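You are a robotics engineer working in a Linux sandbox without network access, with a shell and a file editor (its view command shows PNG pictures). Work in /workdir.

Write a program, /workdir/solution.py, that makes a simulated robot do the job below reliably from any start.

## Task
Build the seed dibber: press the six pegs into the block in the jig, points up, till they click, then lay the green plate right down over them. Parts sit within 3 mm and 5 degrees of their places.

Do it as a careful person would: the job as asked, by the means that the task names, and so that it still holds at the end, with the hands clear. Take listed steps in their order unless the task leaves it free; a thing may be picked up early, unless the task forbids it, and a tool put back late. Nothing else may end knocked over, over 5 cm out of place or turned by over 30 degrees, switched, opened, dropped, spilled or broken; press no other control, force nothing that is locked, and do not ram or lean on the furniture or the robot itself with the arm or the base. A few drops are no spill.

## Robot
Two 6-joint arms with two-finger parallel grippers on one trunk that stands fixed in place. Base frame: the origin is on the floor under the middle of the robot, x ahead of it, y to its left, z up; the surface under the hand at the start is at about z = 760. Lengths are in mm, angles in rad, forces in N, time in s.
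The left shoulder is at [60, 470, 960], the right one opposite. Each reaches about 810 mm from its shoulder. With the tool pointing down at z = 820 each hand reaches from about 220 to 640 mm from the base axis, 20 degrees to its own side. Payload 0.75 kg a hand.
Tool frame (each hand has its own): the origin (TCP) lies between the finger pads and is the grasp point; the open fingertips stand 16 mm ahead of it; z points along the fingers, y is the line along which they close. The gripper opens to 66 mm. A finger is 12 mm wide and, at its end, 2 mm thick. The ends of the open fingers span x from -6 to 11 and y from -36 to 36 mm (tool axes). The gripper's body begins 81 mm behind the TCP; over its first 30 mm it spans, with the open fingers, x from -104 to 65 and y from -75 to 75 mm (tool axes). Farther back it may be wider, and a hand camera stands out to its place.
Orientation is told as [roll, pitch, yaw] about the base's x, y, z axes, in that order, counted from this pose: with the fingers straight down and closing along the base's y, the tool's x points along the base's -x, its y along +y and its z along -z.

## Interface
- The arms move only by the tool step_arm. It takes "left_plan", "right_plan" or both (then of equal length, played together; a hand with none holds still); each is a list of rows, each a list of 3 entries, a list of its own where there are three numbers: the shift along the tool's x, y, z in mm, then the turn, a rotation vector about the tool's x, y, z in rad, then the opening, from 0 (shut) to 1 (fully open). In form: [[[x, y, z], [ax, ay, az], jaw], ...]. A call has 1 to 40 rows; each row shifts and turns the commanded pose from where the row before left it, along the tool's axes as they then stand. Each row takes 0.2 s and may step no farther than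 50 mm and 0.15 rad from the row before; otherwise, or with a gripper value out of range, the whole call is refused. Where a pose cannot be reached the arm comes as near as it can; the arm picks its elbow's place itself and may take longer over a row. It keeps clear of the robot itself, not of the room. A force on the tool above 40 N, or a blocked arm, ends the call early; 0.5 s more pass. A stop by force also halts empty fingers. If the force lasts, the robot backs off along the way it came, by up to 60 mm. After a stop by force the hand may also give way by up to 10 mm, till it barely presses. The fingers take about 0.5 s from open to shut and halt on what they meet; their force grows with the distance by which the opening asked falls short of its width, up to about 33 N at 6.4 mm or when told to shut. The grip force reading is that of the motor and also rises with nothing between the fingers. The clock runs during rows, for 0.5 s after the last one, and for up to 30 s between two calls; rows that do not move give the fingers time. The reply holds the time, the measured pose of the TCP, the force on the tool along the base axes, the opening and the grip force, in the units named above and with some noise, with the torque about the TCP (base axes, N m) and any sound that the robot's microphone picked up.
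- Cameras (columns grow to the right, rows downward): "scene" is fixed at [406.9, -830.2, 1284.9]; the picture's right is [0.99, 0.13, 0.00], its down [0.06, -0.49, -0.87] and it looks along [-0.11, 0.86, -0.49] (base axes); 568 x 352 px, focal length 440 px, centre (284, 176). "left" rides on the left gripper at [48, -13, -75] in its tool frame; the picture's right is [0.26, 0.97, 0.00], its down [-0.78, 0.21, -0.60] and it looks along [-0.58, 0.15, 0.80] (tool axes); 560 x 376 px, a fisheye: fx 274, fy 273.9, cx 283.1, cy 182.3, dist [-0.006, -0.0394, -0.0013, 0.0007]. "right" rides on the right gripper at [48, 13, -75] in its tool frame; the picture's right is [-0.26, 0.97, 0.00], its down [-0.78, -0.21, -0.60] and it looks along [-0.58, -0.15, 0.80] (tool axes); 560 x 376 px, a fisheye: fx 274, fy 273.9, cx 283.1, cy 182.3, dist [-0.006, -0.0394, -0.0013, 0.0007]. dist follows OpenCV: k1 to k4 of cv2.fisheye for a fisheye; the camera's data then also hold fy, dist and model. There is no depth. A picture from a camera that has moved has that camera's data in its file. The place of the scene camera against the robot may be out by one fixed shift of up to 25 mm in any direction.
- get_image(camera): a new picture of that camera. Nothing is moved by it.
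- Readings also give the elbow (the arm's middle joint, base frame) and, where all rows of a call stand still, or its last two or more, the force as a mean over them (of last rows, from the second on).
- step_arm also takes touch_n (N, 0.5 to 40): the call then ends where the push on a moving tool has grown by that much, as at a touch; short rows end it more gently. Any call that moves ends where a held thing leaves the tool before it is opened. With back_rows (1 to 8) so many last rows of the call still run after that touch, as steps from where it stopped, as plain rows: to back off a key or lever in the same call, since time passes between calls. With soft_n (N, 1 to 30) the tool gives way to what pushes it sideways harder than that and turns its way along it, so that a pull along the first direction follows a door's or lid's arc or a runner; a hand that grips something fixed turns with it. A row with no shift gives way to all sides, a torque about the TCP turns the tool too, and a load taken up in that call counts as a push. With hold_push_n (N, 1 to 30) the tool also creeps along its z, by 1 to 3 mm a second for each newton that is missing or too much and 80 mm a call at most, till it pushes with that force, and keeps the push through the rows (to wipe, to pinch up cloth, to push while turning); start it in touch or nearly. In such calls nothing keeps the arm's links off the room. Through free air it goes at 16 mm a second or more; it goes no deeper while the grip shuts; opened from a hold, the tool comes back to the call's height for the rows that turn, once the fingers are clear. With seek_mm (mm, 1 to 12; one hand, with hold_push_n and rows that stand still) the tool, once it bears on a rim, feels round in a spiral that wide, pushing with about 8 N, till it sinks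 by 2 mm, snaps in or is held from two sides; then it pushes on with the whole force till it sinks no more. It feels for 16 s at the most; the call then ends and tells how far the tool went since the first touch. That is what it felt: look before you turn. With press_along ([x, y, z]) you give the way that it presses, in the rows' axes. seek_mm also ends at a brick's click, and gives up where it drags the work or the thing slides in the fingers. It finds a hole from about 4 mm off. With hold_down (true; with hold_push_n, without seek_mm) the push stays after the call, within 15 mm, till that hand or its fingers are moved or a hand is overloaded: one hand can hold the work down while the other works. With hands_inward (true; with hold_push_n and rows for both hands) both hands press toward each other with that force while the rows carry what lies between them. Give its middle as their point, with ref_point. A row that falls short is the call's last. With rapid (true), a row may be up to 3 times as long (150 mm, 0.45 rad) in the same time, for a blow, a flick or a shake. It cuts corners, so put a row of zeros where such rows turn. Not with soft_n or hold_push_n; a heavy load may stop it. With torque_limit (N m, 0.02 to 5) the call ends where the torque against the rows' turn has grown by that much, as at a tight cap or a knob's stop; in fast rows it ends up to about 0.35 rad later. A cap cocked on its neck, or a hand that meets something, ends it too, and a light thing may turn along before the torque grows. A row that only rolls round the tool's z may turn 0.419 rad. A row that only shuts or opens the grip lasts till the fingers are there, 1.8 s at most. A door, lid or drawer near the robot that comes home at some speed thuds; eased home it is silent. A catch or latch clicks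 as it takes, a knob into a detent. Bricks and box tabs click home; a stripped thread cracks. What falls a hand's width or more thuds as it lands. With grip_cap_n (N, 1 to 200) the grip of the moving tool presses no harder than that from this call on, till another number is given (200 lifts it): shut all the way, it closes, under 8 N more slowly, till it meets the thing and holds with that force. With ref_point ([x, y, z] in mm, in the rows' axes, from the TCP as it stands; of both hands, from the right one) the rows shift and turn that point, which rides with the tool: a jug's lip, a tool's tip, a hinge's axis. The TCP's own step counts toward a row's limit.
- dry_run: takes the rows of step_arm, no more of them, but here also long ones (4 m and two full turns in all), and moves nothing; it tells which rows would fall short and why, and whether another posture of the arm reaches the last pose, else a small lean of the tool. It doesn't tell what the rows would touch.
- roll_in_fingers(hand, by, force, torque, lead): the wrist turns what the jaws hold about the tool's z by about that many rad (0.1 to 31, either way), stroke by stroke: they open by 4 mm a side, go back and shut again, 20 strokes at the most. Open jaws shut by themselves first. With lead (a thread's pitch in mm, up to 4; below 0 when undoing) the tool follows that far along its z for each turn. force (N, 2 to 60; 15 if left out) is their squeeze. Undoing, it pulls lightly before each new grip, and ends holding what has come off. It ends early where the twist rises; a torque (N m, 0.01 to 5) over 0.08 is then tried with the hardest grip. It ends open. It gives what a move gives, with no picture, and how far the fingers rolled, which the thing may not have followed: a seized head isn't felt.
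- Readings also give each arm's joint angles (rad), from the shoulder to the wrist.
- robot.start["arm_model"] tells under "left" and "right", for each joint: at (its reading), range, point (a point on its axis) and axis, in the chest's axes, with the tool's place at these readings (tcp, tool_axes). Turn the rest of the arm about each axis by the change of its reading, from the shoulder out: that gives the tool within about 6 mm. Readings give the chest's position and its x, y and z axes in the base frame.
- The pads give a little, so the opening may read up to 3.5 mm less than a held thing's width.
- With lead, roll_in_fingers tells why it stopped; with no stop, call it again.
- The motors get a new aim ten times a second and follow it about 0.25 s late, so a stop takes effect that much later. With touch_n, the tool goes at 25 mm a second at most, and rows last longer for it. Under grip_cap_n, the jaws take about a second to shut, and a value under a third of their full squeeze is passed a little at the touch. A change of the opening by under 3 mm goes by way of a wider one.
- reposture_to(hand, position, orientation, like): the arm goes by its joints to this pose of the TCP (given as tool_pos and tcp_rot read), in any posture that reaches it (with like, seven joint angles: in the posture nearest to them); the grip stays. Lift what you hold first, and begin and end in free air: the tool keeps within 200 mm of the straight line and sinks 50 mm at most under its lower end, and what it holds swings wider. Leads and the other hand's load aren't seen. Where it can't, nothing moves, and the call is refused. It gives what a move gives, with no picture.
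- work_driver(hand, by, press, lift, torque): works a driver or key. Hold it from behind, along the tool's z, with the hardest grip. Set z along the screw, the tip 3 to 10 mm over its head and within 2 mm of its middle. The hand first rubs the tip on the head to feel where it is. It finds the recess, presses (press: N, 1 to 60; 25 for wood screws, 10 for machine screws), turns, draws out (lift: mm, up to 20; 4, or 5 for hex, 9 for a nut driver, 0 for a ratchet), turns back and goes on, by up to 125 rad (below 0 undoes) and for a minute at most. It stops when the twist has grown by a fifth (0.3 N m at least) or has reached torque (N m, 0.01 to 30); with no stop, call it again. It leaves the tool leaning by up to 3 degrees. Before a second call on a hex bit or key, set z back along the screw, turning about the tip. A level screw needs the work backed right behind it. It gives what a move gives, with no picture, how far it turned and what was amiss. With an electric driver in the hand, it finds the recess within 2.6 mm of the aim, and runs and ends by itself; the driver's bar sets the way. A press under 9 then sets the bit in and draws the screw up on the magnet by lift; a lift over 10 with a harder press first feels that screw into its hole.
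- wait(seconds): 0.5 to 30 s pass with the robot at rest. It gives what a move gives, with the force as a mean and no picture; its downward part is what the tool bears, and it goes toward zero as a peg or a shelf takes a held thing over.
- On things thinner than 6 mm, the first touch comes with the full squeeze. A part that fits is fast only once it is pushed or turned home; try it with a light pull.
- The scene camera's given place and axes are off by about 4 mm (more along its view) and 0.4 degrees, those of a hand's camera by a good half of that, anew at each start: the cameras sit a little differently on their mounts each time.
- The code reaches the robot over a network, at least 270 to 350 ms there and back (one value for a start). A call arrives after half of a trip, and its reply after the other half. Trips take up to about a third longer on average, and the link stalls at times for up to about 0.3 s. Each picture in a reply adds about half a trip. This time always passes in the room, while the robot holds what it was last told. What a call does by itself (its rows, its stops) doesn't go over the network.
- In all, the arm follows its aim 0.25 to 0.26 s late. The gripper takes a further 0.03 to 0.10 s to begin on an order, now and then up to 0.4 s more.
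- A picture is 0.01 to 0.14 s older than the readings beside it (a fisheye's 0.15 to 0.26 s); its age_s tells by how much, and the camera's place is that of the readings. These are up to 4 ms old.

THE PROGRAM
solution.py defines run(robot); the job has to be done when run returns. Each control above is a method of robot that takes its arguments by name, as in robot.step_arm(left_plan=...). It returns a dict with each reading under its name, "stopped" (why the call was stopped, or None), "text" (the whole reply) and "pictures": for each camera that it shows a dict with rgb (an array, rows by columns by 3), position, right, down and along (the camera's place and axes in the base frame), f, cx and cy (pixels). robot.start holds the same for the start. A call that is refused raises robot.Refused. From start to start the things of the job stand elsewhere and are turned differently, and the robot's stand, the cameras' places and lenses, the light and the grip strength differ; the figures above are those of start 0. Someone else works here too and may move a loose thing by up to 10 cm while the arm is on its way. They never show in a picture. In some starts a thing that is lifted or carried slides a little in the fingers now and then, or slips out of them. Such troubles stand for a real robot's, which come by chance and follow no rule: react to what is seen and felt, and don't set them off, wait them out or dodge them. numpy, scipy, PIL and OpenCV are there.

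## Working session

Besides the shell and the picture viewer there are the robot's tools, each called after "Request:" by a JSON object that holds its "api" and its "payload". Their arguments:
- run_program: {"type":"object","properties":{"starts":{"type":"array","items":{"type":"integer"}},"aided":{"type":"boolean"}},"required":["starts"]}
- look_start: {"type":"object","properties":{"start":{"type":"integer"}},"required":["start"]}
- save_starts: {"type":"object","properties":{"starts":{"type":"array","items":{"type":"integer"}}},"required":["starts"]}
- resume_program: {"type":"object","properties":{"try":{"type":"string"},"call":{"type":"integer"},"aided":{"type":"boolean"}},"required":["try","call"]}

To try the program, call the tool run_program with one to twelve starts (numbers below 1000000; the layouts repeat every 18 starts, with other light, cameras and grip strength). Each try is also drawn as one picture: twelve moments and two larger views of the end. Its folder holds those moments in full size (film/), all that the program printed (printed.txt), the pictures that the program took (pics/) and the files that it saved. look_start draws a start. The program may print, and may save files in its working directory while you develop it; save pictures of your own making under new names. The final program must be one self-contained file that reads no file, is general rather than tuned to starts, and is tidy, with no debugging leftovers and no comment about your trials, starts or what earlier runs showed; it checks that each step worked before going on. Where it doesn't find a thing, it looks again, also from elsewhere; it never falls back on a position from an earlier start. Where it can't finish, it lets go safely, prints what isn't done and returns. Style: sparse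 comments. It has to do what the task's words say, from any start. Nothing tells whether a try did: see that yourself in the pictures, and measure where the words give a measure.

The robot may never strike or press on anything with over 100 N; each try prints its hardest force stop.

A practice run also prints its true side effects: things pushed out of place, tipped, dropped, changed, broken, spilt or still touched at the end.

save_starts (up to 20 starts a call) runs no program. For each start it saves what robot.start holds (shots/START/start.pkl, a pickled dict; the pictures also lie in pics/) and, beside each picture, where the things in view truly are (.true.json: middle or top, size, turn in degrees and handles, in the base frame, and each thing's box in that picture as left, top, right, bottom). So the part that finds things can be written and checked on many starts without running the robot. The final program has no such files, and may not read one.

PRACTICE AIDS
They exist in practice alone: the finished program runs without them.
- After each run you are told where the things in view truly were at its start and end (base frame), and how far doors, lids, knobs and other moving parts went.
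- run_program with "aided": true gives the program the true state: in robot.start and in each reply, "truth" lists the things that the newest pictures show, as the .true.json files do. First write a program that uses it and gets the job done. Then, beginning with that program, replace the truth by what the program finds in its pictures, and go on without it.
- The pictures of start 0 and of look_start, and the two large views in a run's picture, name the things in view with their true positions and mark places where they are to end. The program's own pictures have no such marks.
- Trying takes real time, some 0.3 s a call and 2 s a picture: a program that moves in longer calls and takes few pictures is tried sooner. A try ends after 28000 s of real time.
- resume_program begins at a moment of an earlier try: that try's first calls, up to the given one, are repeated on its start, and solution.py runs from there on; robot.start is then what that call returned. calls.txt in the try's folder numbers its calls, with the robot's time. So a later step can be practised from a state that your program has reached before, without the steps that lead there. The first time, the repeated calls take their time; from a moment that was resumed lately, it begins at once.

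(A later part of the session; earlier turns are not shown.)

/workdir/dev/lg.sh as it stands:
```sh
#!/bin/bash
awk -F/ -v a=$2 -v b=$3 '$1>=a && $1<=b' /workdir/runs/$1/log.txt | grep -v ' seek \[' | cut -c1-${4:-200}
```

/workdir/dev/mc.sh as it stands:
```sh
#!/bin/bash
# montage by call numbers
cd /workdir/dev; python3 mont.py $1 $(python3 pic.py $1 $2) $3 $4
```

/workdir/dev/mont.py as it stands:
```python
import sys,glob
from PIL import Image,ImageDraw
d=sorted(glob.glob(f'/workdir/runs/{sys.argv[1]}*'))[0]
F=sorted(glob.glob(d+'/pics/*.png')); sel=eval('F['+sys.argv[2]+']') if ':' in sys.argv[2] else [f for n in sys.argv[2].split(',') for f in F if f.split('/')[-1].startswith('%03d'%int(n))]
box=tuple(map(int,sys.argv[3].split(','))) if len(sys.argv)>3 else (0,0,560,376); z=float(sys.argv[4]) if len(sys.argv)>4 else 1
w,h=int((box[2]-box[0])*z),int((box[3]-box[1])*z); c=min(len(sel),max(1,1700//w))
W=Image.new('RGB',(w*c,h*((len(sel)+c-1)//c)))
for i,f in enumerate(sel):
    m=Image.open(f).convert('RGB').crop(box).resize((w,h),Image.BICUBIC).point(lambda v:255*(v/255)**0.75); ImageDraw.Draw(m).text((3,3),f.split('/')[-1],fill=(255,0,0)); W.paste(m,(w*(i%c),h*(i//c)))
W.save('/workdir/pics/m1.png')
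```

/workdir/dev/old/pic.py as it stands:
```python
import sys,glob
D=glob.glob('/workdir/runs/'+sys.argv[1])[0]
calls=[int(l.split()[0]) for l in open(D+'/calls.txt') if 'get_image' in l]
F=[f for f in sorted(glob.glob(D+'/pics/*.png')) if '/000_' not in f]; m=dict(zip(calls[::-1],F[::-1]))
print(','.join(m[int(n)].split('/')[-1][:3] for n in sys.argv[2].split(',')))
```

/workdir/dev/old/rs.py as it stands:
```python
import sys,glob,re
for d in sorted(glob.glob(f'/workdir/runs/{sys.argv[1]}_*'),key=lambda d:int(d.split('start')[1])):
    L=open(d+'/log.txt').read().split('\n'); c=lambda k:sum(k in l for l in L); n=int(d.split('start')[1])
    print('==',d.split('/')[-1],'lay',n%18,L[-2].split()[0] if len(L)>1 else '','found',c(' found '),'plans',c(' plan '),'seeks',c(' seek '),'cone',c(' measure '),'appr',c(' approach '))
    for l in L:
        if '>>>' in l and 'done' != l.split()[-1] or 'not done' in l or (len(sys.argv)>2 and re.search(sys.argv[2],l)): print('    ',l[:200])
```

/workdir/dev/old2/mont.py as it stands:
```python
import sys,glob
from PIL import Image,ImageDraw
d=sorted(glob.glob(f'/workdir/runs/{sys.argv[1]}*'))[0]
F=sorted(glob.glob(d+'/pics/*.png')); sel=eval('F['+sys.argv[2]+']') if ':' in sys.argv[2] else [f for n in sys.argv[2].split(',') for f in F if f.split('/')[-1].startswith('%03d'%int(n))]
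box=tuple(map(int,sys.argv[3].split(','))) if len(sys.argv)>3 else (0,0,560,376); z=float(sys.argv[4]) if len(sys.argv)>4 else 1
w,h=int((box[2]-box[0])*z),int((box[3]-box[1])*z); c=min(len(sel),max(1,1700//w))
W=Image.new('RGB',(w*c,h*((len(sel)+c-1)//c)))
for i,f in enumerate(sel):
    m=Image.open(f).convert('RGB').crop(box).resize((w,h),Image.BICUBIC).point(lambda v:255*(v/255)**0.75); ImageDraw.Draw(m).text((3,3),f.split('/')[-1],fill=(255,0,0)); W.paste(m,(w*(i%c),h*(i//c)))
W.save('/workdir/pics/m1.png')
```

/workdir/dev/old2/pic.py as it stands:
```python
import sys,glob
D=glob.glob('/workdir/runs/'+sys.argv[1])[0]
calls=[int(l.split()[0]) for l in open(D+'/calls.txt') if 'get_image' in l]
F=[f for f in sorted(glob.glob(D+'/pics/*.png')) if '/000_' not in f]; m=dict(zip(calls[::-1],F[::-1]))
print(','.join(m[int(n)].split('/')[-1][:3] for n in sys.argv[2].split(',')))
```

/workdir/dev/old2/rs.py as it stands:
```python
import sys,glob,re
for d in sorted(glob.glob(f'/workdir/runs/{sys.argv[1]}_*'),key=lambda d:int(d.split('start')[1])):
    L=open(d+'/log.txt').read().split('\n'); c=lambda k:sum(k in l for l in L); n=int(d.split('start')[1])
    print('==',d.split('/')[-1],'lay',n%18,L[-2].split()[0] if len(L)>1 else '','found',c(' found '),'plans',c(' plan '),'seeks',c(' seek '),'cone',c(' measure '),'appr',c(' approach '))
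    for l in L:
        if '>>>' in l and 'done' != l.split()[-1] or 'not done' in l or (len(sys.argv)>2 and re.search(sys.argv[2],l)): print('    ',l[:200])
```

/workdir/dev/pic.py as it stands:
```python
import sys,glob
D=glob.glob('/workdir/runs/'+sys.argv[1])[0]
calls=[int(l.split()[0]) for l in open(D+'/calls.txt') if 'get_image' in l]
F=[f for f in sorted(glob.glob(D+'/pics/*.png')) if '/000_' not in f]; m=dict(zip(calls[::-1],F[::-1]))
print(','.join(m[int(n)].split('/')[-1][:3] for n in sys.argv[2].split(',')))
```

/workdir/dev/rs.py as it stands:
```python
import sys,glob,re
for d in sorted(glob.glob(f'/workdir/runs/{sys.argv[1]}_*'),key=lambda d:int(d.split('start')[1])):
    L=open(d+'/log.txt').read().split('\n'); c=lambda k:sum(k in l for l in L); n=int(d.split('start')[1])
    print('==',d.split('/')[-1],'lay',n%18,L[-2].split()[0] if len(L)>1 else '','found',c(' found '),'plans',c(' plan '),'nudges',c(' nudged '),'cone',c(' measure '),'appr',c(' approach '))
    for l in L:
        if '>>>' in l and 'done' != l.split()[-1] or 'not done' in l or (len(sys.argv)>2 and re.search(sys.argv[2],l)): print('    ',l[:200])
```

Request:
{"api": "run_program", "payload": {"starts": [40,41,42,43,44,45,46,47,48,49,50,1023]}}

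```text
start 40: the program ran to its end; ended at 353 s after 164 calls; force stops 0; side effects: none; picture: runs/028_start40/film.png
truly, at the start (base frame, mm): depth plate middle [403.0, -412.0, 783.0], turned -85.0 degrees; dibber peg middle [326.0, 7.0, 786.0], turned 121.0 degrees; dibber peg middle [437.0, 87.0, 786.0], turned 113.0 degrees; dibber peg middle [476.0, 75.0, 786.0], turned -127.0 degrees; dibber peg middle [349.0, -59.0, 786.0], turned 177.0 degrees; dibber peg middle [437.0, -73.0, 786.0], turned -100.0 degrees; dibber peg middle [508.0, -65.0, 786.0], turned 9.0 degrees; plate rest middle [403.0, -412.0, 769.0], turned -85.0 degrees; dibber block middle [465.0, -200.0, 778.0], turned -90.0 degrees; rubber stamp middle [600.0, -250.0, 799.0], turned -90.0 degrees; blunt pencil middle [630.0, -378.0, 763.0], turned -86.0 degrees; ink pad middle [605.0, -157.0, 766.0], turned 0.0 degrees; blunt pencil middle [660.0, -378.0, 763.0], turned -93.0 degrees; peg rack middle [430.0, -10.0, 773.0], turned -90.0 degrees; shavings tray middle [650.0, -520.0, 790.0], turned -90.0 degrees; ink pad lid middle [605.0, -83.0, 762.0], turned to 180.0 degrees (shut 0.0, open 180.0)
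truly, at the end (base frame, mm): depth plate middle [466.0, -201.0, 795.0], turned -89.0 degrees; dibber peg middle [484.0, -201.0, 804.0], turned 90.0 degrees; dibber peg middle [448.0, -161.0, 804.0], turned 53.0 degrees; dibber peg middle [484.0, -241.0, 804.0], turned -82.0 degrees; dibber peg middle [448.0, -201.0, 805.0], turned 163.0 degrees; dibber peg middle [484.0, -161.0, 804.0], turned -128.0 degrees; dibber peg middle [448.0, -241.0, 804.0], turned 40.0 degrees; plate rest middle [403.0, -412.0, 769.0], turned -85.0 degrees; sharpener crank middle [650.0, -599.0, 818.0], turned to 0.0 degrees (shut 0.0, open 360.0); shavings tray middle [650.0, -520.0, 790.0], turned -90.0 degrees; dibber block middle [466.0, -201.0, 778.0], turned -90.0 degrees; blunt pencil middle [630.0, -378.0, 763.0], turned -86.0 degrees; blunt pencil middle [660.0, -378.0, 763.0], turned -93.0 degrees; rubber stamp middle [600.0, -250.0, 799.0], turned -90.0 degrees
truly, parts that move: ink pad lid turns from 0 (shut) to 180 (open) degrees: 180 at the start, 180 to 180 on the way, 180 at the end; front left nail slides from 0 (shut) to 20 (open) mm: 0 at the start, 0 to 0 on the way, 0 at the end; front right nail slides from 0 (shut) to 20 (open) mm: 0 at the start, 0 to 0 on the way, 0 at the end; paper drawer slides from 0 (shut) to 330 (open) mm: 0 at the start, 0 to 0 on the way, 0 at the end; back left nail slides from 0 (shut) to 20 (open) mm: 0 at the start, 0 to 0 on the way, 0 at the end; sharpener crank turns from 0 (shut) to 360 (open) degrees: 0 at the start, 0 to 0 on the way, 0 at the end
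The dibber is built.

start 41: the program ran to its end; ended at 387 s after 175 calls; force stops 0; side effects: none; picture: runs/028_start41/film.png
truly, at the start (base frame, mm): depth plate middle [379.0, -358.0, 783.0], turned -126.0 degrees; dibber peg middle [302.0, 105.0, 786.0], turned 157.0 degrees; dibber peg middle [380.0, 61.0, 800.0], turned -90.0 degrees; dibber peg middle [420.0, 116.0, 786.0], turned 165.0 degrees; dibber peg middle [349.0, -36.0, 786.0], turned 41.0 degrees; dibber peg middle [390.0, -37.0, 767.0], turned 0.0 degrees; dibber peg middle [501.0, 34.0, 786.0], turned -180.0 degrees; peg rack middle [380.0, 40.0, 773.0], turned -90.0 degrees; dibber block middle [415.0, -150.0, 778.0], turned -90.0 degrees; mount board card middle [565.0, 90.0, 761.0], turned -87.0 degrees; ink pad lid middle [555.0, -33.0, 762.0], turned to 180.0 degrees (shut 0.0, open 180.0); ink pad middle [555.0, -107.0, 766.0], turned 0.0 degrees; plate rest middle [379.0, -358.0, 769.0], turned -126.0 degrees; rubber stamp middle [550.0, -200.0, 799.0], turned -90.0 degrees; front bottom slat middle [680.0, -110.0, 813.0], turned -90.0 degrees; blunt pencil middle [580.0, -328.0, 763.0], turned -86.0 degrees
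truly, at the end (base frame, mm): depth plate middle [414.0, -150.0, 795.0], turned -89.0 degrees; dibber peg middle [396.0, -190.0, 804.0], turned 115.0 degrees; dibber peg middle [432.0, -190.0, 804.0], turned -116.0 degrees; dibber peg middle [433.0, -110.0, 804.0], turned 89.0 degrees; dibber peg middle [432.0, -150.0, 805.0], turned 28.0 degrees; dibber peg middle [396.0, -150.0, 804.0], turned -4.0 degrees; dibber peg middle [396.0, -109.0, 804.0], turned 134.0 degrees; plate rest middle [379.0, -358.0, 769.0], turned -126.0 degrees; sharpener crank middle [600.0, -549.0, 818.0], turned to 0.0 degrees (shut 0.0, open 360.0); shavings tray middle [600.0, -470.0, 790.0], turned -90.0 degrees; blunt pencil middle [580.0, -328.0, 763.0], turned -86.0 degrees; blunt pencil middle [610.0, -328.0, 763.0], turned -93.0 degrees; dibber block middle [414.0, -150.0, 778.0], turned -90.0 degrees; rubber stamp middle [550.0, -200.0, 799.0], turned -90.0 degrees
truly, parts that move: ink pad lid turns from 0 (shut) to 180 (open) degrees: 180 at the start, 180 to 180 on the way, 180 at the end; front left nail slides from 0 (shut) to 20 (open) mm: 0 at the start, 0 to 0 on the way, 0 at the end; front right nail slides from 0 (shut) to 20 (open) mm: 0 at the start, 0 to 0 on the way, 0 at the end; back left nail slides from 0 (shut) to 20 (open) mm: 0 at the start, 0 to 0 on the way, 0 at the end; sharpener crank turns from 0 (shut) to 360 (open) degrees: 0 at the start, 0 to 0 on the way, 0 at the end
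The dibber is built.

start 42: the program ran to its end; ended at 1008 s after 464 calls; force stops 0; side effects: none; picture: runs/028_start42/film.png
truly, at the start (base frame, mm): depth plate middle [296.0, -320.0, 783.0], turned -64.0 degrees; dibber peg middle [300.0, 99.0, 800.0], turned -92.0 degrees; dibber peg middle [342.0, 97.0, 800.0], turned -92.0 degrees; dibber peg middle [493.0, 51.0, 786.0], turned -83.0 degrees; dibber peg middle [298.0, 57.0, 800.0], turned -92.0 degrees; dibber peg middle [365.0, -61.0, 786.0], turned -126.0 degrees; dibber peg middle [456.0, -7.0, 768.0], turned 18.0 degrees; peg rack middle [341.0, 76.0, 773.0], turned -92.0 degrees; rubber stamp middle [550.0, -200.0, 799.0], turned -90.0 degrees; plate rest middle [296.0, -320.0, 769.0], turned -64.0 degrees; blunt pencil middle [580.0, -328.0, 763.0], turned -86.0 degrees; dibber block middle [415.0, -150.0, 778.0], turned -90.0 degrees; blunt pencil middle [610.0, -328.0, 763.0], turned -93.0 degrees; mount board card middle [565.0, 90.0, 761.0], turned -87.0 degrees; shavings tray middle [600.0, -470.0, 790.0], turned -90.0 degrees; ink pad lid middle [555.0, -33.0, 762.0], turned to 180.0 degrees (shut 0.0, open 180.0)
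truly, at the end (base frame, mm): depth plate middle [414.0, -150.0, 795.0], turned -90.0 degrees; dibber peg middle [433.0, -149.0, 804.0], turned -137.0 degrees; dibber peg middle [433.0, -189.0, 804.0], turned -148.0 degrees; dibber peg middle [397.0, -109.0, 804.0], turned -136.0 degrees; dibber peg middle [397.0, -150.0, 805.0], turned -103.0 degrees; dibber peg middle [397.0, -190.0, 804.0], turned -143.0 degrees; dibber peg middle [433.0, -109.0, 804.0], turned -141.0 degrees; plate rest middle [296.0, -320.0, 769.0], turned -63.0 degrees; sharpener crank middle [600.0, -549.0, 818.0], turned to 0.0 degrees (shut 0.0, open 360.0); shavings tray middle [600.0, -470.0, 790.0], turned -90.0 degrees; blunt pencil middle [580.0, -328.0, 763.0], turned -86.0 degrees; blunt pencil middle [610.0, -328.0, 763.0], turned -93.0 degrees; rubber stamp middle [550.0, -200.0, 799.0], turned -90.0 degrees; dibber block middle [415.0, -149.0, 778.0], turned -90.0 degrees
truly, parts that move: ink pad lid turns from 0 (shut) to 180 (open) degrees: 180 at the start, 180 to 180 on the way, 180 at the end; front left nail slides from 0 (shut) to 20 (open) mm: 0 at the start, 0 to 0 on the way, 0 at the end; front right nail slides from 0 (shut) to 20 (open) mm: 0 at the start, 0 to 0 on the way, 0 at the end; back left nail slides from 0 (shut) to 20 (open) mm: 0 at the start, 0 to 0 on the way, 0 at the end; sharpener crank turns from 0 (shut) to 360 (open) degrees: 0 at the start, 0 to 0 on the way, 0 at the end
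Setback: the plate was not right down
Setback: the plate was not right down
Setback: the plate was not right down
Setback: the plate was not right down
Setback: the plate was not right down
Setback: the plate was not right down
Setback: the plate was not right down
Setback: the plate was not right down
Setback: the plate was not right down
Setback: the plate was not right down
Setback: the plate was not right down
Setback: the plate was not right down
Setback: the plate was not right down
Setback: the plate was not right down
Not done: the plate is not confirmed to be right down

start 43: the program ran to its end; ended at 451 s after 223 calls; force stops 0; side effects: none; picture: runs/028_start43/film.png
truly, at the start (base frame, mm): depth plate middle [403.0, -349.0, 783.0], turned -89.0 degrees; dibber peg middle [331.0, 146.0, 786.0], turned 93.0 degrees; dibber peg middle [380.0, 111.0, 800.0], turned -90.0 degrees; dibber peg middle [422.0, 111.0, 800.0], turned -90.0 degrees; dibber peg middle [278.0, 34.0, 786.0], turned 8.0 degrees; dibber peg middle [402.0, 25.0, 786.0], turned -62.0 degrees; dibber peg middle [474.0, 49.0, 786.0], turned 80.0 degrees; peg rack middle [380.0, 90.0, 773.0], turned -90.0 degrees; plate rest middle [403.0, -349.0, 769.0], turned -89.0 degrees; dibber block middle [415.0, -100.0, 778.0], turned -90.0 degrees; rubber stamp middle [550.0, -150.0, 799.0], turned -90.0 degrees; blunt pencil middle [580.0, -278.0, 763.0], turned -86.0 degrees; mount board card middle [565.0, 140.0, 761.0], turned -87.0 degrees; ink pad lid middle [555.0, 17.0, 762.0], turned to 180.0 degrees (shut 0.0, open 180.0); blunt pencil middle [610.0, -278.0, 763.0], turned -93.0 degrees; ink pad middle [555.0, -57.0, 766.0], turned 0.0 degrees
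truly, at the end (base frame, mm): depth plate middle [415.0, -101.0, 795.0], turned -90.0 degrees; dibber peg middle [397.0, -60.0, 805.0], turned 128.0 degrees; dibber peg middle [433.0, -101.0, 805.0], turned -73.0 degrees; dibber peg middle [433.0, -60.0, 804.0], turned -92.0 degrees; dibber peg middle [433.0, -140.0, 804.0], turned -9.0 degrees; dibber peg middle [397.0, -141.0, 804.0], turned -78.0 degrees; dibber peg middle [397.0, -100.0, 805.0], turned 83.0 degrees; plate rest middle [403.0, -350.0, 769.0], turned -89.0 degrees; sharpener crank middle [600.0, -499.0, 818.0], turned to 0.0 degrees (shut 0.0, open 360.0); shavings tray middle [600.0, -420.0, 790.0], turned -90.0 degrees; blunt pencil middle [580.0, -278.0, 763.0], turned -86.0 degrees; blunt pencil middle [610.0, -278.0, 763.0], turned -93.0 degrees
truly, parts that move: ink pad lid turns from 0 (shut) to 180 (open) degrees: 180 at the start, 180 to 180 on the way, 180 at the end; front left nail slides from 0 (shut) to 20 (open) mm: 0 at the start, 0 to 0 on the way, 0 at the end; front right nail slides from 0 (shut) to 20 (open) mm: 0 at the start, 0 to 0 on the way, 0 at the end; sharpener crank turns from 0 (shut) to 360 (open) degrees: 0 at the start, 0 to 0 on the way, 0 at the end; kitchen scale tare button slides from 0 (shut) to 2 (open) mm: -0 at the start, -0 to -0 on the way, -0 at the end
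Setback: the right arm was stopped: stopped in row 8 (right hand): the held thing left the tool; the commanded pose is now the measured one
The dibber is built.

start 44: the program ran to its end; ended at 417 s after 201 calls; force stops 0; side effects: none; picture: runs/028_start44/film.png
truly, at the start (base frame, mm): depth plate middle [381.0, -350.0, 783.0], turned -80.0 degrees; dibber peg middle [291.0, 100.0, 786.0], turned -164.0 degrees; dibber peg middle [413.0, 151.0, 800.0], turned -105.0 degrees; dibber peg middle [453.0, 140.0, 800.0], turned -105.0 degrees; dibber peg middle [259.0, 19.0, 786.0], turned 176.0 degrees; dibber peg middle [405.0, 79.0, 786.0], turned -169.0 degrees; dibber peg middle [441.0, -1.0, 786.0], turned 97.0 degrees; dibber block middle [415.0, -100.0, 778.0], turned -90.0 degrees; plate rest middle [381.0, -350.0, 769.0], turned -80.0 degrees; peg rack middle [407.0, 131.0, 773.0], turned -105.0 degrees; rubber stamp middle [550.0, -150.0, 799.0], turned -90.0 degrees; blunt pencil middle [580.0, -278.0, 763.0], turned -86.0 degrees; ink pad middle [555.0, -57.0, 766.0], turned 0.0 degrees; blunt pencil middle [610.0, -278.0, 763.0], turned -93.0 degrees; front right nail middle [680.0, -181.0, 829.0], slid to 0.0 (shut 0.0, open 20.0); ink pad lid middle [555.0, 17.0, 762.0], turned to 180.0 degrees (shut 0.0, open 180.0)
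truly, at the end (base frame, mm): depth plate middle [415.0, -99.0, 795.0], turned -90.0 degrees; dibber peg middle [397.0, -99.0, 804.0], turned 149.0 degrees; dibber peg middle [397.0, -58.0, 805.0], turned -118.0 degrees; dibber peg middle [433.0, -59.0, 804.0], turned -158.0 degrees; dibber peg middle [433.0, -99.0, 804.0], turned 127.0 degrees; dibber peg middle [397.0, -139.0, 804.0], turned 134.0 degrees; dibber peg middle [433.0, -139.0, 805.0], turned 99.0 degrees; plate rest middle [381.0, -350.0, 769.0], turned -80.0 degrees; sharpener crank middle [600.0, -499.0, 818.0], turned to 0.0 degrees (shut 0.0, open 360.0); shavings tray middle [600.0, -420.0, 790.0], turned -90.0 degrees; scribbled paper sheet middle [619.0, 416.0, 760.0], its own corners [[539.0, 516.0, 760.0], [551.0, 307.0, 760.0], [699.0, 315.0, 760.0], [687.0, 525.0, 760.0]], 100% lying open; blunt pencil middle [580.0, -278.0, 763.0], turned -86.0 degrees; blunt pencil middle [610.0, -278.0, 763.0], turned -93.0 degrees; peg rack middle [407.0, 131.0, 773.0], turned -105.0 degrees
truly, parts that move: front right nail slides from 0 (shut) to 20 (open) mm: 0 at the start, 0 to 0 on the way, 0 at the end; ink pad lid turns from 0 (shut) to 180 (open) degrees: 180 at the start, 180 to 180 on the way, 180 at the end; sharpener crank turns from 0 (shut) to 360 (open) degrees: 0 at the start, 0 to 0 on the way, 0 at the end; front left nail slides from 0 (shut) to 20 (open) mm: 0 at the start, 0 to 0 on the way, 0 at the end
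Setback: the peg is not in its hole
Setback: the peg is not in its hole
The dibber is built.

start 45: the program ran to its end; ended at 480 s after 227 calls; force stops 0; side effects: none; picture: runs/028_start45/film.png
truly, at the start (base frame, mm): depth plate middle [451.0, -284.0, 783.0], turned -91.0 degrees; dibber peg middle [295.0, 191.0, 786.0], turned -114.0 degrees; dibber peg middle [358.0, 199.0, 786.0], turned 94.0 degrees; dibber peg middle [455.0, 215.0, 786.0], turned 42.0 degrees; dibber peg middle [324.0, 58.0, 786.0], turned -166.0 degrees; dibber peg middle [365.0, 88.0, 786.0], turned -73.0 degrees; dibber peg middle [438.0, 76.0, 786.0], turned -77.0 degrees; peg rack middle [380.0, 140.0, 773.0], turned -90.0 degrees; dibber block middle [415.0, -50.0, 778.0], turned -90.0 degrees; ink pad lid middle [555.0, 67.0, 762.0], turned to 180.0 degrees (shut 0.0, open 180.0); mount board card middle [565.0, 190.0, 761.0], turned -87.0 degrees; ink pad middle [555.0, -7.0, 766.0], turned 0.0 degrees; rubber stamp middle [550.0, -100.0, 799.0], turned -90.0 degrees; plate rest middle [451.0, -284.0, 769.0], turned -91.0 degrees; front left nail middle [680.0, 111.0, 829.0], slid to 0.0 (shut 0.0, open 20.0); front bottom slat middle [680.0, -10.0, 813.0], turned -90.0 degrees
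truly, at the end (base frame, mm): depth plate middle [415.0, -50.0, 795.0], turned -90.0 degrees; dibber peg middle [397.0, -10.0, 805.0], turned -120.0 degrees; dibber peg middle [433.0, -10.0, 804.0], turned 123.0 degrees; dibber peg middle [397.0, -50.0, 804.0], turned -3.0 degrees; dibber peg middle [433.0, -90.0, 804.0], turned 177.0 degrees; dibber peg middle [397.0, -90.0, 804.0], turned -138.0 degrees; dibber peg middle [433.0, -49.0, 804.0], turned -72.0 degrees; sharpener crank middle [600.0, -449.0, 818.0], turned to 0.0 degrees (shut 0.0, open 360.0); plate rest middle [451.0, -284.0, 769.0], turned -91.0 degrees; shavings tray middle [600.0, -370.0, 790.0], turned -90.0 degrees; peg rack middle [380.0, 140.0, 773.0], turned -90.0 degrees; blunt pencil middle [580.0, -228.0, 763.0], turned -86.0 degrees
truly, parts that move: ink pad lid turns from 0 (shut) to 180 (open) degrees: 180 at the start, 180 to 180 on the way, 180 at the end; front left nail slides from 0 (shut) to 20 (open) mm: 0 at the start, 0 to 0 on the way, 0 at the end; front right nail slides from 0 (shut) to 20 (open) mm: 0 at the start, 0 to 0 on the way, 0 at the end; back left nail slides from 0 (shut) to 20 (open) mm: 0 at the start, 0 to 0 on the way, 0 at the end; sharpener crank turns from 0 (shut) to 360 (open) degrees: 0 at the start, 0 to 0 on the way, 0 at the end; kitchen scale tare button slides from 0 (shut) to 2 (open) mm: -0 at the start, -0 to -0 on the way, -0 at the end
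The dibber is built.

start 46: the program ran to its end; ended at 294 s after 135 calls; force stops 0; side effects: dib rack is still touched; picture: runs/028_start46/film.png
truly, at the start (base frame, mm): depth plate middle [306.0, -295.0, 783.0], turned -112.0 degrees; dibber peg middle [333.0, 155.0, 786.0], turned 88.0 degrees; dibber peg middle [365.0, 153.0, 786.0], turned 115.0 degrees; dibber peg middle [460.0, 134.0, 786.0], turned 89.0 degrees; dibber peg middle [291.0, 74.0, 786.0], turned -11.0 degrees; dibber peg middle [369.0, 19.0, 786.0], turned 138.0 degrees; dibber peg middle [471.0, 19.0, 786.0], turned -67.0 degrees; peg rack middle [380.0, 90.0, 773.0], turned -90.0 degrees; dibber block middle [415.0, -100.0, 778.0], turned -90.0 degrees; plate rest middle [306.0, -295.0, 769.0], turned -112.0 degrees; rubber stamp middle [550.0, -150.0, 799.0], turned -90.0 degrees; mount board card middle [565.0, 140.0, 761.0], turned -87.0 degrees; blunt pencil middle [580.0, -278.0, 763.0], turned -86.0 degrees; ink pad lid middle [555.0, 17.0, 762.0], turned to 180.0 degrees (shut 0.0, open 180.0); ink pad middle [555.0, -57.0, 766.0], turned 0.0 degrees; blunt pencil middle [610.0, -278.0, 763.0], turned -93.0 degrees
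truly, at the end (base frame, mm): depth plate middle [306.0, -295.0, 783.0], turned -112.0 degrees; dibber peg middle [334.0, 161.0, 786.0], turned 90.0 degrees; dibber peg middle [366.0, 157.0, 786.0], turned 117.0 degrees; dibber peg middle [357.0, 45.0, 768.0], turned 35.0 degrees; dibber peg middle [397.0, -128.0, 806.0], turned -31.0 degrees; dibber peg middle [433.0, -128.0, 806.0], turned 124.0 degrees; dibber peg middle [433.0, -89.0, 811.0], turned -51.0 degrees; peg rack middle [378.0, 105.0, 773.0], turned -97.0 degrees; dibber block middle [415.0, -86.0, 784.0], turned -90.0 degrees; ink pad lid middle [555.0, 17.0, 762.0], turned to 180.0 degrees (shut 0.0, open 180.0); ink pad middle [555.0, -57.0, 766.0], turned 0.0 degrees; mount board card middle [565.0, 140.0, 761.0], turned -87.0 degrees; rubber stamp middle [550.0, -150.0, 799.0], turned -90.0 degrees; plate rest middle [306.0, -295.0, 769.0], turned -112.0 degrees; sharpener crank middle [600.0, -499.0, 818.0], turned to 0.0 degrees (shut 0.0, open 360.0); front left nail middle [680.0, 61.0, 829.0], slid to 0.0 (shut 0.0, open 20.0)
truly, parts that move: ink pad lid turns from 0 (shut) to 180 (open) degrees: 180 at the start, 180 to 180 on the way, 180 at the end; front left nail slides from 0 (shut) to 20 (open) mm: 0 at the start, 0 to 0 on the way, 0 at the end; front right nail slides from 0 (shut) to 20 (open) mm: 0 at the start, 0 to 0 on the way, 0 at the end; sharpener crank turns from 0 (shut) to 360 (open) degrees: 0 at the start, 0 to 0 on the way, 0 at the end
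Setback: the peg has turned in the fingers
Setback: a peg is out of reach
Setback: a peg is out of reach
Setback: a peg is out of reach
Setback: a peg is out of reach
Setback: a peg is out of reach
Setback: a peg is out of reach
Setback: a peg is out of reach
Setback: a peg is out of reach
Setback: a peg is out of reach
Setback: a peg is out of reach
Setback: a peg is out of reach
Setback: a peg is out of reach
Setback: a peg is out of reach
Setback: the left arm was stopped: out of reach
Setback: the left arm was stopped: out of reach
Not done: 3 peg(s) not in the block; the plate is not laid

start 47: the program ran to its end; ended at 346 s after 165 calls; force stops 0; side effects: none; picture: runs/028_start47/film.png
truly, at the start (base frame, mm): depth plate middle [313.0, -223.0, 783.0], turned -103.0 degrees; dibber peg middle [243.0, 92.0, 786.0], turned 72.0 degrees; dibber peg middle [376.0, 120.0, 800.0], turned -79.0 degrees; dibber peg middle [418.0, 128.0, 800.0], turned -79.0 degrees; dibber peg middle [331.0, 14.0, 786.0], turned -96.0 degrees; dibber peg middle [358.0, -24.0, 786.0], turned 30.0 degrees; dibber peg middle [414.0, 17.0, 786.0], turned 84.0 degrees; plate rest middle [313.0, -223.0, 769.0], turned -103.0 degrees; dibber block middle [415.0, -100.0, 778.0], turned -90.0 degrees; peg rack middle [380.0, 100.0, 773.0], turned -79.0 degrees; rubber stamp middle [550.0, -150.0, 799.0], turned -90.0 degrees; blunt pencil middle [580.0, -278.0, 763.0], turned -86.0 degrees; ink pad middle [555.0, -57.0, 766.0], turned 0.0 degrees; blunt pencil middle [610.0, -278.0, 763.0], turned -93.0 degrees; ink pad lid middle [555.0, 17.0, 762.0], turned to 180.0 degrees (shut 0.0, open 180.0); shavings tray middle [600.0, -420.0, 790.0], turned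 -90.0 degrees
truly, at the end (base frame, mm): depth plate middle [415.0, -99.0, 795.0], turned -90.0 degrees; dibber peg middle [397.0, -140.0, 805.0], turned 31.0 degrees; dibber peg middle [397.0, -59.0, 804.0], turned -68.0 degrees; dibber peg middle [433.0, -59.0, 804.0], turned -68.0 degrees; dibber peg middle [433.0, -100.0, 804.0], turned -112.0 degrees; dibber peg middle [433.0, -140.0, 805.0], turned 59.0 degrees; dibber peg middle [397.0, -100.0, 804.0], turned 69.0 degrees; sharpener crank middle [600.0, -499.0, 818.0], turned to 0.0 degrees (shut 0.0, open 360.0); shavings tray middle [600.0, -420.0, 790.0], turned -90.0 degrees; plate rest middle [313.0, -223.0, 769.0], turned -103.0 degrees; blunt pencil middle [580.0, -278.0, 763.0], turned -86.0 degrees; blunt pencil middle [610.0, -278.0, 763.0], turned -93.0 degrees
truly, parts that move: ink pad lid turns from 0 (shut) to 180 (open) degrees: 180 at the start, 180 to 180 on the way, 180 at the end; front left nail slides from 0 (shut) to 20 (open) mm: 0 at the start, 0 to 0 on the way, 0 at the end; front right nail slides from 0 (shut) to 20 (open) mm: 0 at the start, 0 to 0 on the way, 0 at the end; sharpener crank turns from 0 (shut) to 360 (open) degrees: 0 at the start, 0 to 0 on the way, 0 at the end
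The dibber is built.

start 48: the program ran to its end; ended at 351 s after 162 calls; force stops 0; side effects: none; picture: runs/028_start48/film.png
truly, at the start (base frame, mm): depth plate middle [480.0, -272.0, 783.0], turned -101.0 degrees; dibber peg middle [306.0, 145.0, 786.0], turned -16.0 degrees; dibber peg middle [397.0, 135.0, 800.0], turned -92.0 degrees; dibber peg middle [439.0, 133.0, 800.0], turned -92.0 degrees; dibber peg middle [279.0, 83.0, 786.0], turned 134.0 degrees; dibber peg middle [360.0, -3.0, 786.0], turned 21.0 degrees; dibber peg middle [446.0, 25.0, 786.0], turned 159.0 degrees; peg rack middle [396.0, 114.0, 773.0], turned -92.0 degrees; dibber block middle [415.0, -100.0, 778.0], turned -90.0 degrees; rubber stamp middle [550.0, -150.0, 799.0], turned -90.0 degrees; plate rest middle [480.0, -272.0, 769.0], turned -101.0 degrees; mount board card middle [565.0, 140.0, 761.0], turned -87.0 degrees; ink pad middle [555.0, -57.0, 766.0], turned 0.0 degrees; ink pad lid middle [555.0, 17.0, 762.0], turned to 180.0 degrees (shut 0.0, open 180.0); blunt pencil middle [580.0, -278.0, 763.0], turned -86.0 degrees; blunt pencil middle [610.0, -278.0, 763.0], turned -93.0 degrees
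truly, at the end (base frame, mm): depth plate middle [415.0, -101.0, 795.0], turned -90.0 degrees; dibber peg middle [396.0, -101.0, 804.0], turned -91.0 degrees; dibber peg middle [432.0, -60.0, 804.0], turned -153.0 degrees; dibber peg middle [396.0, -61.0, 805.0], turned -108.0 degrees; dibber peg middle [396.0, -141.0, 804.0], turned 102.0 degrees; dibber peg middle [432.0, -101.0, 804.0], turned 7.0 degrees; dibber peg middle [432.0, -141.0, 804.0], turned 145.0 degrees; sharpener crank middle [600.0, -499.0, 818.0], turned to 0.0 degrees (shut 0.0, open 360.0); shavings tray middle [600.0, -420.0, 790.0], turned -90.0 degrees; plate rest middle [481.0, -272.0, 769.0], turned -100.0 degrees; blunt pencil middle [580.0, -278.0, 763.0], turned -86.0 degrees; blunt pencil middle [610.0, -278.0, 763.0], turned -93.0 degrees
truly, parts that move: ink pad lid turns from 0 (shut) to 180 (open) degrees: 180 at the start, 180 to 180 on the way, 180 at the end; front left nail slides from 0 (shut) to 20 (open) mm: 0 at the start, 0 to 0 on the way, 0 at the end; front right nail slides from 0 (shut) to 20 (open) mm: 0 at the start, 0 to 0 on the way, 0 at the end; sharpener crank turns from 0 (shut) to 360 (open) degrees: 0 at the start, 0 to 0 on the way, 0 at the end; back left nail slides from 0 (shut) to 20 (open) mm: 0 at the start, 0 to 0 on the way, 0 at the end; kitchen scale tare button slides from 0 (shut) to 2 (open) mm: -0 at the start, -0 to -0 on the way, -0 at the end
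The dibber is built.

start 49: the program ran to its end; ended at 360 s after 175 calls; force stops 0; side effects: none; picture: runs/028_start49/film.png
truly, at the start (base frame, mm): depth plate middle [351.0, -366.0, 783.0], turned -110.0 degrees; dibber peg middle [355.0, 59.0, 786.0], turned 45.0 degrees; dibber peg middle [430.0, 11.0, 800.0], turned -90.0 degrees; dibber peg middle [460.0, 56.0, 786.0], turned 138.0 degrees; dibber peg middle [304.0, -38.0, 786.0], turned 52.0 degrees; dibber peg middle [405.0, -91.0, 786.0], turned 172.0 degrees; dibber peg middle [506.0, -12.0, 786.0], turned 41.0 degrees; peg rack middle [430.0, -10.0, 773.0], turned -90.0 degrees; dibber block middle [465.0, -200.0, 778.0], turned -90.0 degrees; plate rest middle [351.0, -366.0, 769.0], turned -110.0 degrees; mount board card middle [615.0, 40.0, 761.0], turned -87.0 degrees; ink pad lid middle [605.0, -83.0, 762.0], turned to 180.0 degrees (shut 0.0, open 180.0); rubber stamp middle [600.0, -250.0, 799.0], turned -90.0 degrees; ink pad middle [605.0, -157.0, 766.0], turned 0.0 degrees
truly, at the end (base frame, mm): depth plate middle [466.0, -201.0, 795.0], turned -90.0 degrees; dibber peg middle [484.0, -241.0, 804.0], turned 17.0 degrees; dibber peg middle [448.0, -241.0, 805.0], turned -106.0 degrees; dibber peg middle [447.0, -161.0, 804.0], turned 78.0 degrees; dibber peg middle [483.0, -201.0, 804.0], turned -9.0 degrees; dibber peg middle [483.0, -161.0, 804.0], turned 155.0 degrees; dibber peg middle [448.0, -200.0, 804.0], turned -84.0 degrees; plate rest middle [351.0, -366.0, 769.0], turned -110.0 degrees; sharpener crank middle [650.0, -599.0, 818.0], turned to 0.0 degrees (shut 0.0, open 360.0); shavings tray middle [650.0, -520.0, 790.0], turned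 -90.0 degrees; dibber block middle [466.0, -201.0, 778.0], turned -90.0 degrees; blunt pencil middle [630.0, -378.0, 763.0], turned -86.0 degrees; blunt pencil middle [660.0, -378.0, 763.0], turned -93.0 degrees; rubber stamp middle [600.0, -250.0, 799.0], turned -90.0 degrees
truly, parts that move: ink pad lid turns from 0 (shut) to 180 (open) degrees: 180 at the start, 180 to 180 on the way, 180 at the end; front left nail slides from 0 (shut) to 20 (open) mm: 0 at the start, 0 to 0 on the way, 0 at the end; front right nail slides from 0 (shut) to 20 (open) mm: 0 at the start, 0 to 0 on the way, 0 at the end; paper drawer slides from 0 (shut) to 330 (open) mm: 0 at the start, 0 to 0 on the way, 0 at the end; sharpener crank turns from 0 (shut) to 360 (open) degrees: 0 at the start, 0 to 0 on the way, 0 at the end
The dibber is built.

start 50: the program ran to its end; ended at 373 s after 175 calls; force stops 0; side effects: none; picture: runs/028_start50/film.png
truly, at the start (base frame, mm): depth plate middle [299.0, -279.0, 783.0], turned -93.0 degrees; dibber peg middle [294.0, 4.0, 786.0], turned 173.0 degrees; dibber peg middle [334.0, 71.0, 786.0], turned -36.0 degrees; dibber peg middle [385.0, 105.0, 767.0], turned -167.0 degrees; dibber peg middle [326.0, -7.0, 800.0], turned -79.0 degrees; dibber peg middle [355.0, -58.0, 786.0], turned -28.0 degrees; dibber peg middle [451.0, -19.0, 786.0], turned -84.0 degrees; peg rack middle [363.0, 21.0, 773.0], turned -79.0 degrees; plate rest middle [299.0, -279.0, 769.0], turned -93.0 degrees; dibber block middle [415.0, -150.0, 778.0], turned -90.0 degrees; mount board card middle [565.0, 90.0, 761.0], turned -87.0 degrees; ink pad lid middle [555.0, -33.0, 762.0], turned to 180.0 degrees (shut 0.0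, open 180.0); rubber stamp middle [550.0, -200.0, 799.0], turned -90.0 degrees; ink pad middle [555.0, -107.0, 766.0], turned 0.0 degrees; blunt pencil middle [580.0, -328.0, 763.0], turned -86.0 degrees; blunt pencil middle [610.0, -328.0, 763.0], turned -93.0 degrees
truly, at the end (base frame, mm): depth plate middle [416.0, -149.0, 795.0], turned -90.0 degrees; dibber peg middle [398.0, -149.0, 804.0], turned -115.0 degrees; dibber peg middle [434.0, -149.0, 804.0], turned 79.0 degrees; dibber peg middle [434.0, -109.0, 805.0], turned -10.0 degrees; dibber peg middle [434.0, -189.0, 804.0], turned -77.0 degrees; dibber peg middle [398.0, -189.0, 804.0], turned -41.0 degrees; dibber peg middle [398.0, -109.0, 804.0], turned -54.0 degrees; plate rest middle [299.0, -279.0, 769.0], turned -93.0 degrees; sharpener crank middle [600.0, -549.0, 818.0], turned to 0.0 degrees (shut 0.0, open 360.0); blunt pencil middle [580.0, -328.0, 763.0], turned -86.0 degrees; blunt pencil middle [610.0, -328.0, 763.0], turned -93.0 degrees; dibber block middle [416.0, -149.0, 778.0], turned -90.0 degrees; rubber stamp middle [550.0, -200.0, 799.0], turned -90.0 degrees
truly, parts that move: ink pad lid turns from 0 (shut) to 180 (open) degrees: 180 at the start, 180 to 180 on the way, 180 at the end; front left nail slides from 0 (shut) to 20 (open) mm: 0 at the start, 0 to 0 on the way, 0 at the end; front right nail slides from 0 (shut) to 20 (open) mm: 0 at the start, 0 to 0 on the way, 0 at the end; sharpener crank turns from 0 (shut) to 360 (open) degrees: 0 at the start, 0 to 0 on the way, 0 at the end
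The dibber is built.

start 1023: the program ran to its end; ended at 496 s after 236 calls; force stops 0; side effects: none; picture: runs/028_start1023/film.png
truly, at the start (base frame, mm): depth plate middle [459.0, -306.0, 783.0], turned -78.0 degrees; dibber peg middle [305.0, 142.0, 786.0], turned 157.0 degrees; dibber peg middle [425.0, 163.0, 786.0], turned -35.0 degrees; dibber peg middle [461.0, 199.0, 786.0], turned -61.0 degrees; dibber peg middle [296.0, 90.0, 786.0], turned 180.0 degrees; dibber peg middle [348.0, 124.0, 786.0], turned 167.0 degrees; dibber peg middle [507.0, 30.0, 800.0], turned -95.0 degrees; peg rack middle [467.0, 54.0, 773.0], turned -95.0 degrees; dibber block middle [465.0, -100.0, 778.0], turned -90.0 degrees; plate rest middle [459.0, -306.0, 769.0], turned -78.0 degrees; mount board card middle [615.0, 140.0, 761.0], turned -87.0 degrees; ink pad lid middle [605.0, 17.0, 762.0], turned to 180.0 degrees (shut 0.0, open 180.0); rubber stamp middle [600.0, -150.0, 799.0], turned -90.0 degrees; ink pad middle [605.0, -57.0, 766.0], turned 0.0 degrees
truly, at the end (base frame, mm): depth plate middle [465.0, -101.0, 795.0], turned -90.0 degrees; dibber peg middle [483.0, -141.0, 805.0], turned 80.0 degrees; dibber peg middle [483.0, -61.0, 804.0], turned -148.0 degrees; dibber peg middle [447.0, -61.0, 804.0], turned -137.0 degrees; dibber peg middle [447.0, -142.0, 805.0], turned 132.0 degrees; dibber peg middle [483.0, -101.0, 805.0], turned 117.0 degrees; dibber peg middle [447.0, -101.0, 804.0], turned -144.0 degrees; plate rest middle [459.0, -306.0, 769.0], turned -78.0 degrees; sharpener crank middle [650.0, -499.0, 818.0], turned to 0.0 degrees (shut 0.0, open 360.0); shavings tray middle [650.0, -420.0, 790.0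], turned -90.0 degrees; scribbled paper sheet middle [669.0, 416.0, 760.0], its own corners [[589.0, 516.0, 760.0], [601.0, 307.0, 760.0], [749.0, 315.0, 760.0], [737.0, 525.0, 760.0]], 100% lying open; blunt pencil middle [630.0, -278.0, 763.0], turned -86.0 degrees
truly, parts that move: ink pad lid turns from 0 (shut) to 180 (open) degrees: 180 at the start, 180 to 180 on the way, 180 at the end; front left nail slides from 0 (shut) to 20 (open) mm: 0 at the start, 0 to 0 on the way, 0 at the end; front right nail slides from 0 (shut) to 20 (open) mm: 0 at the start, 0 to 0 on the way, 0 at the end; paper drawer slides from 0 (shut) to 330 (open) mm: 0 at the start, 0 to 0 on the way, 0 at the end; sharpener crank turns from 0 (shut) to 360 (open) degrees: 0 at the start, 0 to 0 on the way, 0 at the end
The dibber is built.
```

```bash
cd /workdir/dev; python3 rs.py 028 | cut -c1-170
```

```text
== 028_start40 lay 4 164/353 found 6 plans 6 nudges 0 cone 0 appr 29
     164/353 >>> The dibber is built.
== 028_start41 lay 5 175/387 found 6 plans 6 nudges 4 cone 0 appr 25
     175/387 >>> The dibber is built.
== 028_start42 lay 6 464/1008 found 6 plans 6 nudges 1 cone 0 appr 71
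     194/422 >>> Setback: the plate was not right down
     214/465 >>> Setback: the plate was not right down
     236/513 >>> Setback: the plate was not right down
     256/556 >>> Setback: the plate was not right down
     276/598 >>> Setback: the plate was not right down
     297/644 >>> Setback: the plate was not right down
     317/688 >>> Setback: the plate was not right down
     338/733 >>> Setback: the plate was not right down
     358/776 >>> Setback: the plate was not right down
     378/820 >>> Setback: the plate was not right down
     398/863 >>> Setback: the plate was not right down
     419/910 >>> Setback: the plate was not right down
     439/953 >>> Setback: the plate was not right down
     460/999 >>> Setback: the plate was not right down
     464/1008 >>> Not done: the plate is not confirmed to be right down
== 028_start43 lay 7 223/451 found 6 plans 6 nudges 4 cone 2 appr 42
     197/402 >>> Setback: the right arm was stopped: stopped in row 8 (right hand): the held thing left the tool; the commanded pose is now the measured one
     223/451 >>> The dibber is built.
== 028_start44 lay 8 201/417 found 8 plans 6 nudges 3 cone 3 appr 24
     113/236 >>> Setback: the peg is not in its hole
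     124/259 >>> Setback: the peg is not in its hole
     201/417 >>> The dibber is built.
== 028_start45 lay 9 227/480 found 6 plans 6 nudges 1 cone 5 appr 28
     227/480 >>> The dibber is built.
== 028_start46 lay 10 135/293 found 6 plans 4 nudges 2 cone 0 appr 20
     117/261 >>> Setback: the peg has turned in the fingers
     118/263 >>> Setback: a peg is out of reach
     119/265 >>> Setback: a peg is out of reach
     120/267 >>> Setback: a peg is out of reach
     121/269 >>> Setback: a peg is out of reach
     122/271 >>> Setback: a peg is out of reach
     123/273 >>> Setback: a peg is out of reach
     124/275 >>> Setback: a peg is out of reach
     125/277 >>> Setback: a peg is out of reach
     126/279 >>> Setback: a peg is out of reach
     127/281 >>> Setback: a peg is out of reach
     128/283 >>> Setback: a peg is out of reach
     129/285 >>> Setback: a peg is out of reach
     130/287 >>> Setback: a peg is out of reach
     132/290 >>> Setback: the left arm was stopped: out of reach
     135/293 >>> Setback: the left arm was stopped: out of reach
     135/293 >>> Not done: 3 peg(s) not in the block; the plate is not laid
== 028_start47 lay 11 165/346 found 6 plans 6 nudges 2 cone 0 appr 22
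     165/346 >>> The dibber is built.
== 028_start48 lay 12 162/351 found 6 plans 6 nudges 1 cone 0 appr 23
     162/351 >>> The dibber is built.
== 028_start49 lay 13 175/360 found 6 plans 6 nudges 2 cone 1 appr 26
     175/360 >>> The dibber is built.
== 028_start50 lay 14 175/372 found 6 plans 6 nudges 1 cone 1 appr 25
     175/372 >>> The dibber is built.
== 028_start1023 lay 15 236/496 found 6 plans 6 nudges 2 cone 4 appr 42
     236/496 >>> The dibber is built.
```

```bash
cd /workdir/dev; ./lg.sh 028_start46 88 140 210 | grep -v checkpoint | grep -v 'out of reach$' | grep -v '^[0-9/]* $'; grep -n get_image ../runs/028_start46/calls.txt | tail -8 | cut -c1-80
```

```text
91/192    held [11.2 -0.  32.2] -> [-0.4  0.1  0.2] [ 0.1 -0.  -0. ] 45 47
92/196 approach [-1.   0.1 -1.1] [-0.8 -0.2 -0.5]
93/198 approach [ 0.1  0.9 -0.8] [ 0.9  1.2 -0.7]
94/201 entered [ 3.5 -0.4 -0.5] [3.1, -3.9, 10.1] [-0.4  0.   0. ]
96/203    held [10.7  0.1 32.4] -> [ 0.3  0.  -0.4] [ 0.  -0.1 -0. ] 47 49
97/206 approach [1.2 0.6 2.9] [0.8 0.5 1.4]
98/208 approach [-0.2 -0.4  0.9] [0.3 0.  1. ]
99/211 entered [ 0.2  0.8 -3.4] [0.8, -2.9, 4.0] [-2.2 -0.  -0. ]
100/213 press 4 [ 0.6  0.  -0.8] [ 0.7  2.3 -1.9  0.6 -1.1  0.1] [ 0.2 -0.5  0.2 -2.   3.9 -2. ] [-0.81, 0.51, 3.79] 0 13.4
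101/215 press 7 [ 0.4  1.1 -2. ] [ 1.2  1.6 -0.   1.2  2.6 -5.4] [-0.1 -1.2  1.5 -2.3  3.6 -2.1] [2.21, -3.41, 7.58] 0 13.4
102/215    wide 11 20 0.67 [-0.7 -0.6 -3.1]
102/215    held [11.   0.2 32. ] -> [-2.5 -0.1 -0.7] [ 8.  -0.  -2.2] 23 29
102/215 nudged 5.1 False
104/218    wide 6 19 0.72 [-4.  -0.3 -0. ]
104/218    held [10.5  0.2 30.7] -> [-2.3 -0.1  1.2] [ 8.4 -0.  -2.3] 17 25
105/222 approach [-0.9 11.8  1.5] [ 4.4  2.6 -0.2]
106/224 approach [-2.2 13.8  1.3] [3.7 9.7 1.2]
107/227 approach [-3.8 18.7  1.9] [11.4  4.4 22.6]
108/231 entered [-4.3 13.8  4.7] [-1.4, 4.5, 1.6] [ 0.5 -1.6 -0. ]
110/233    wide 14 31 0.94 [-0.3  0.2  1.6]
110/233    held [ 8.1  0.  31.9] -> [-8.   0.   0.6] [16.2 -0.2 -0.8] 9 21
111/237 approach [-42.   62.3 -24. ] [-1.5  2.5 -4.6]
112/241 approach [-44.7  63.2 -18.9] [-15.6  22.  -13.7]
113/246 approach [-54.5  78.   -8.9] [-18.8  27.2  -7. ]
115/260 entered [-57.7  87.  -28.3] [-5.6, 7.9, 0.4] [ 0.5  1.6 -0. ]
116/261 said ['left hand out of reach, approached as far as the arm can: row 2 (row 2: joint 2 at its end (1 is at the shoulder); short by 29.0 mm and 0.122 rad)']
117/261    wide 1 24 0.79 [-19.3   1.5 -20.3]
117/261    held [ 0.1  0.1 32.5] -> [-21.1   0.3 -20.3] [51.5  0.1 48.3] 5 6
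117/261 >>> Setback: the peg has turned in the fingers
132/290 said ['left hand out of reach, approached as far as the arm can: row 1 (row 1: joint 2 at its end (1 is at the shoulder); short by 9.0 mm and 0.052 rad)']
133/291 said ['left hand out of reach, approached as far as the arm can: row 1 (row 1: joint 2 at its end (1 is at the shoulder); short by 17.0 mm and 0.087 rad)']
135/293 said ['left hand out of reach, approached as far as the arm can: row 1 (row 1: joint 2 at its end (1 is at the shoulder); short by 8.0 mm and 0.052 rad)']
135/293 >>> Not done: 3 peg(s) not in the block; the plate is not laid
83:83 176.8 s get_image
86:86 183.5 s get_image
91:91 192.7 s get_image
96:96 203.2 s get_image
102:102 215.0 s get_image
104:104 218.1 s get_image
110:110 233.3 s get_image
117:117 261.1 s get_image
```

```bash
cd /workdir/dev; grep ' plan ' ../runs/028_start46/log.txt | tail -1; ./mc.sh 028_start46 96,102,104,110 150,20,430,220 1.5
```

```text
79/166 plan 6.0 left [464.4 132.1 760. ] 0 -> [434.5 -63.7 778. ] ('block', 4) lean 20.0 direct 2.0 0.8 1.3
```

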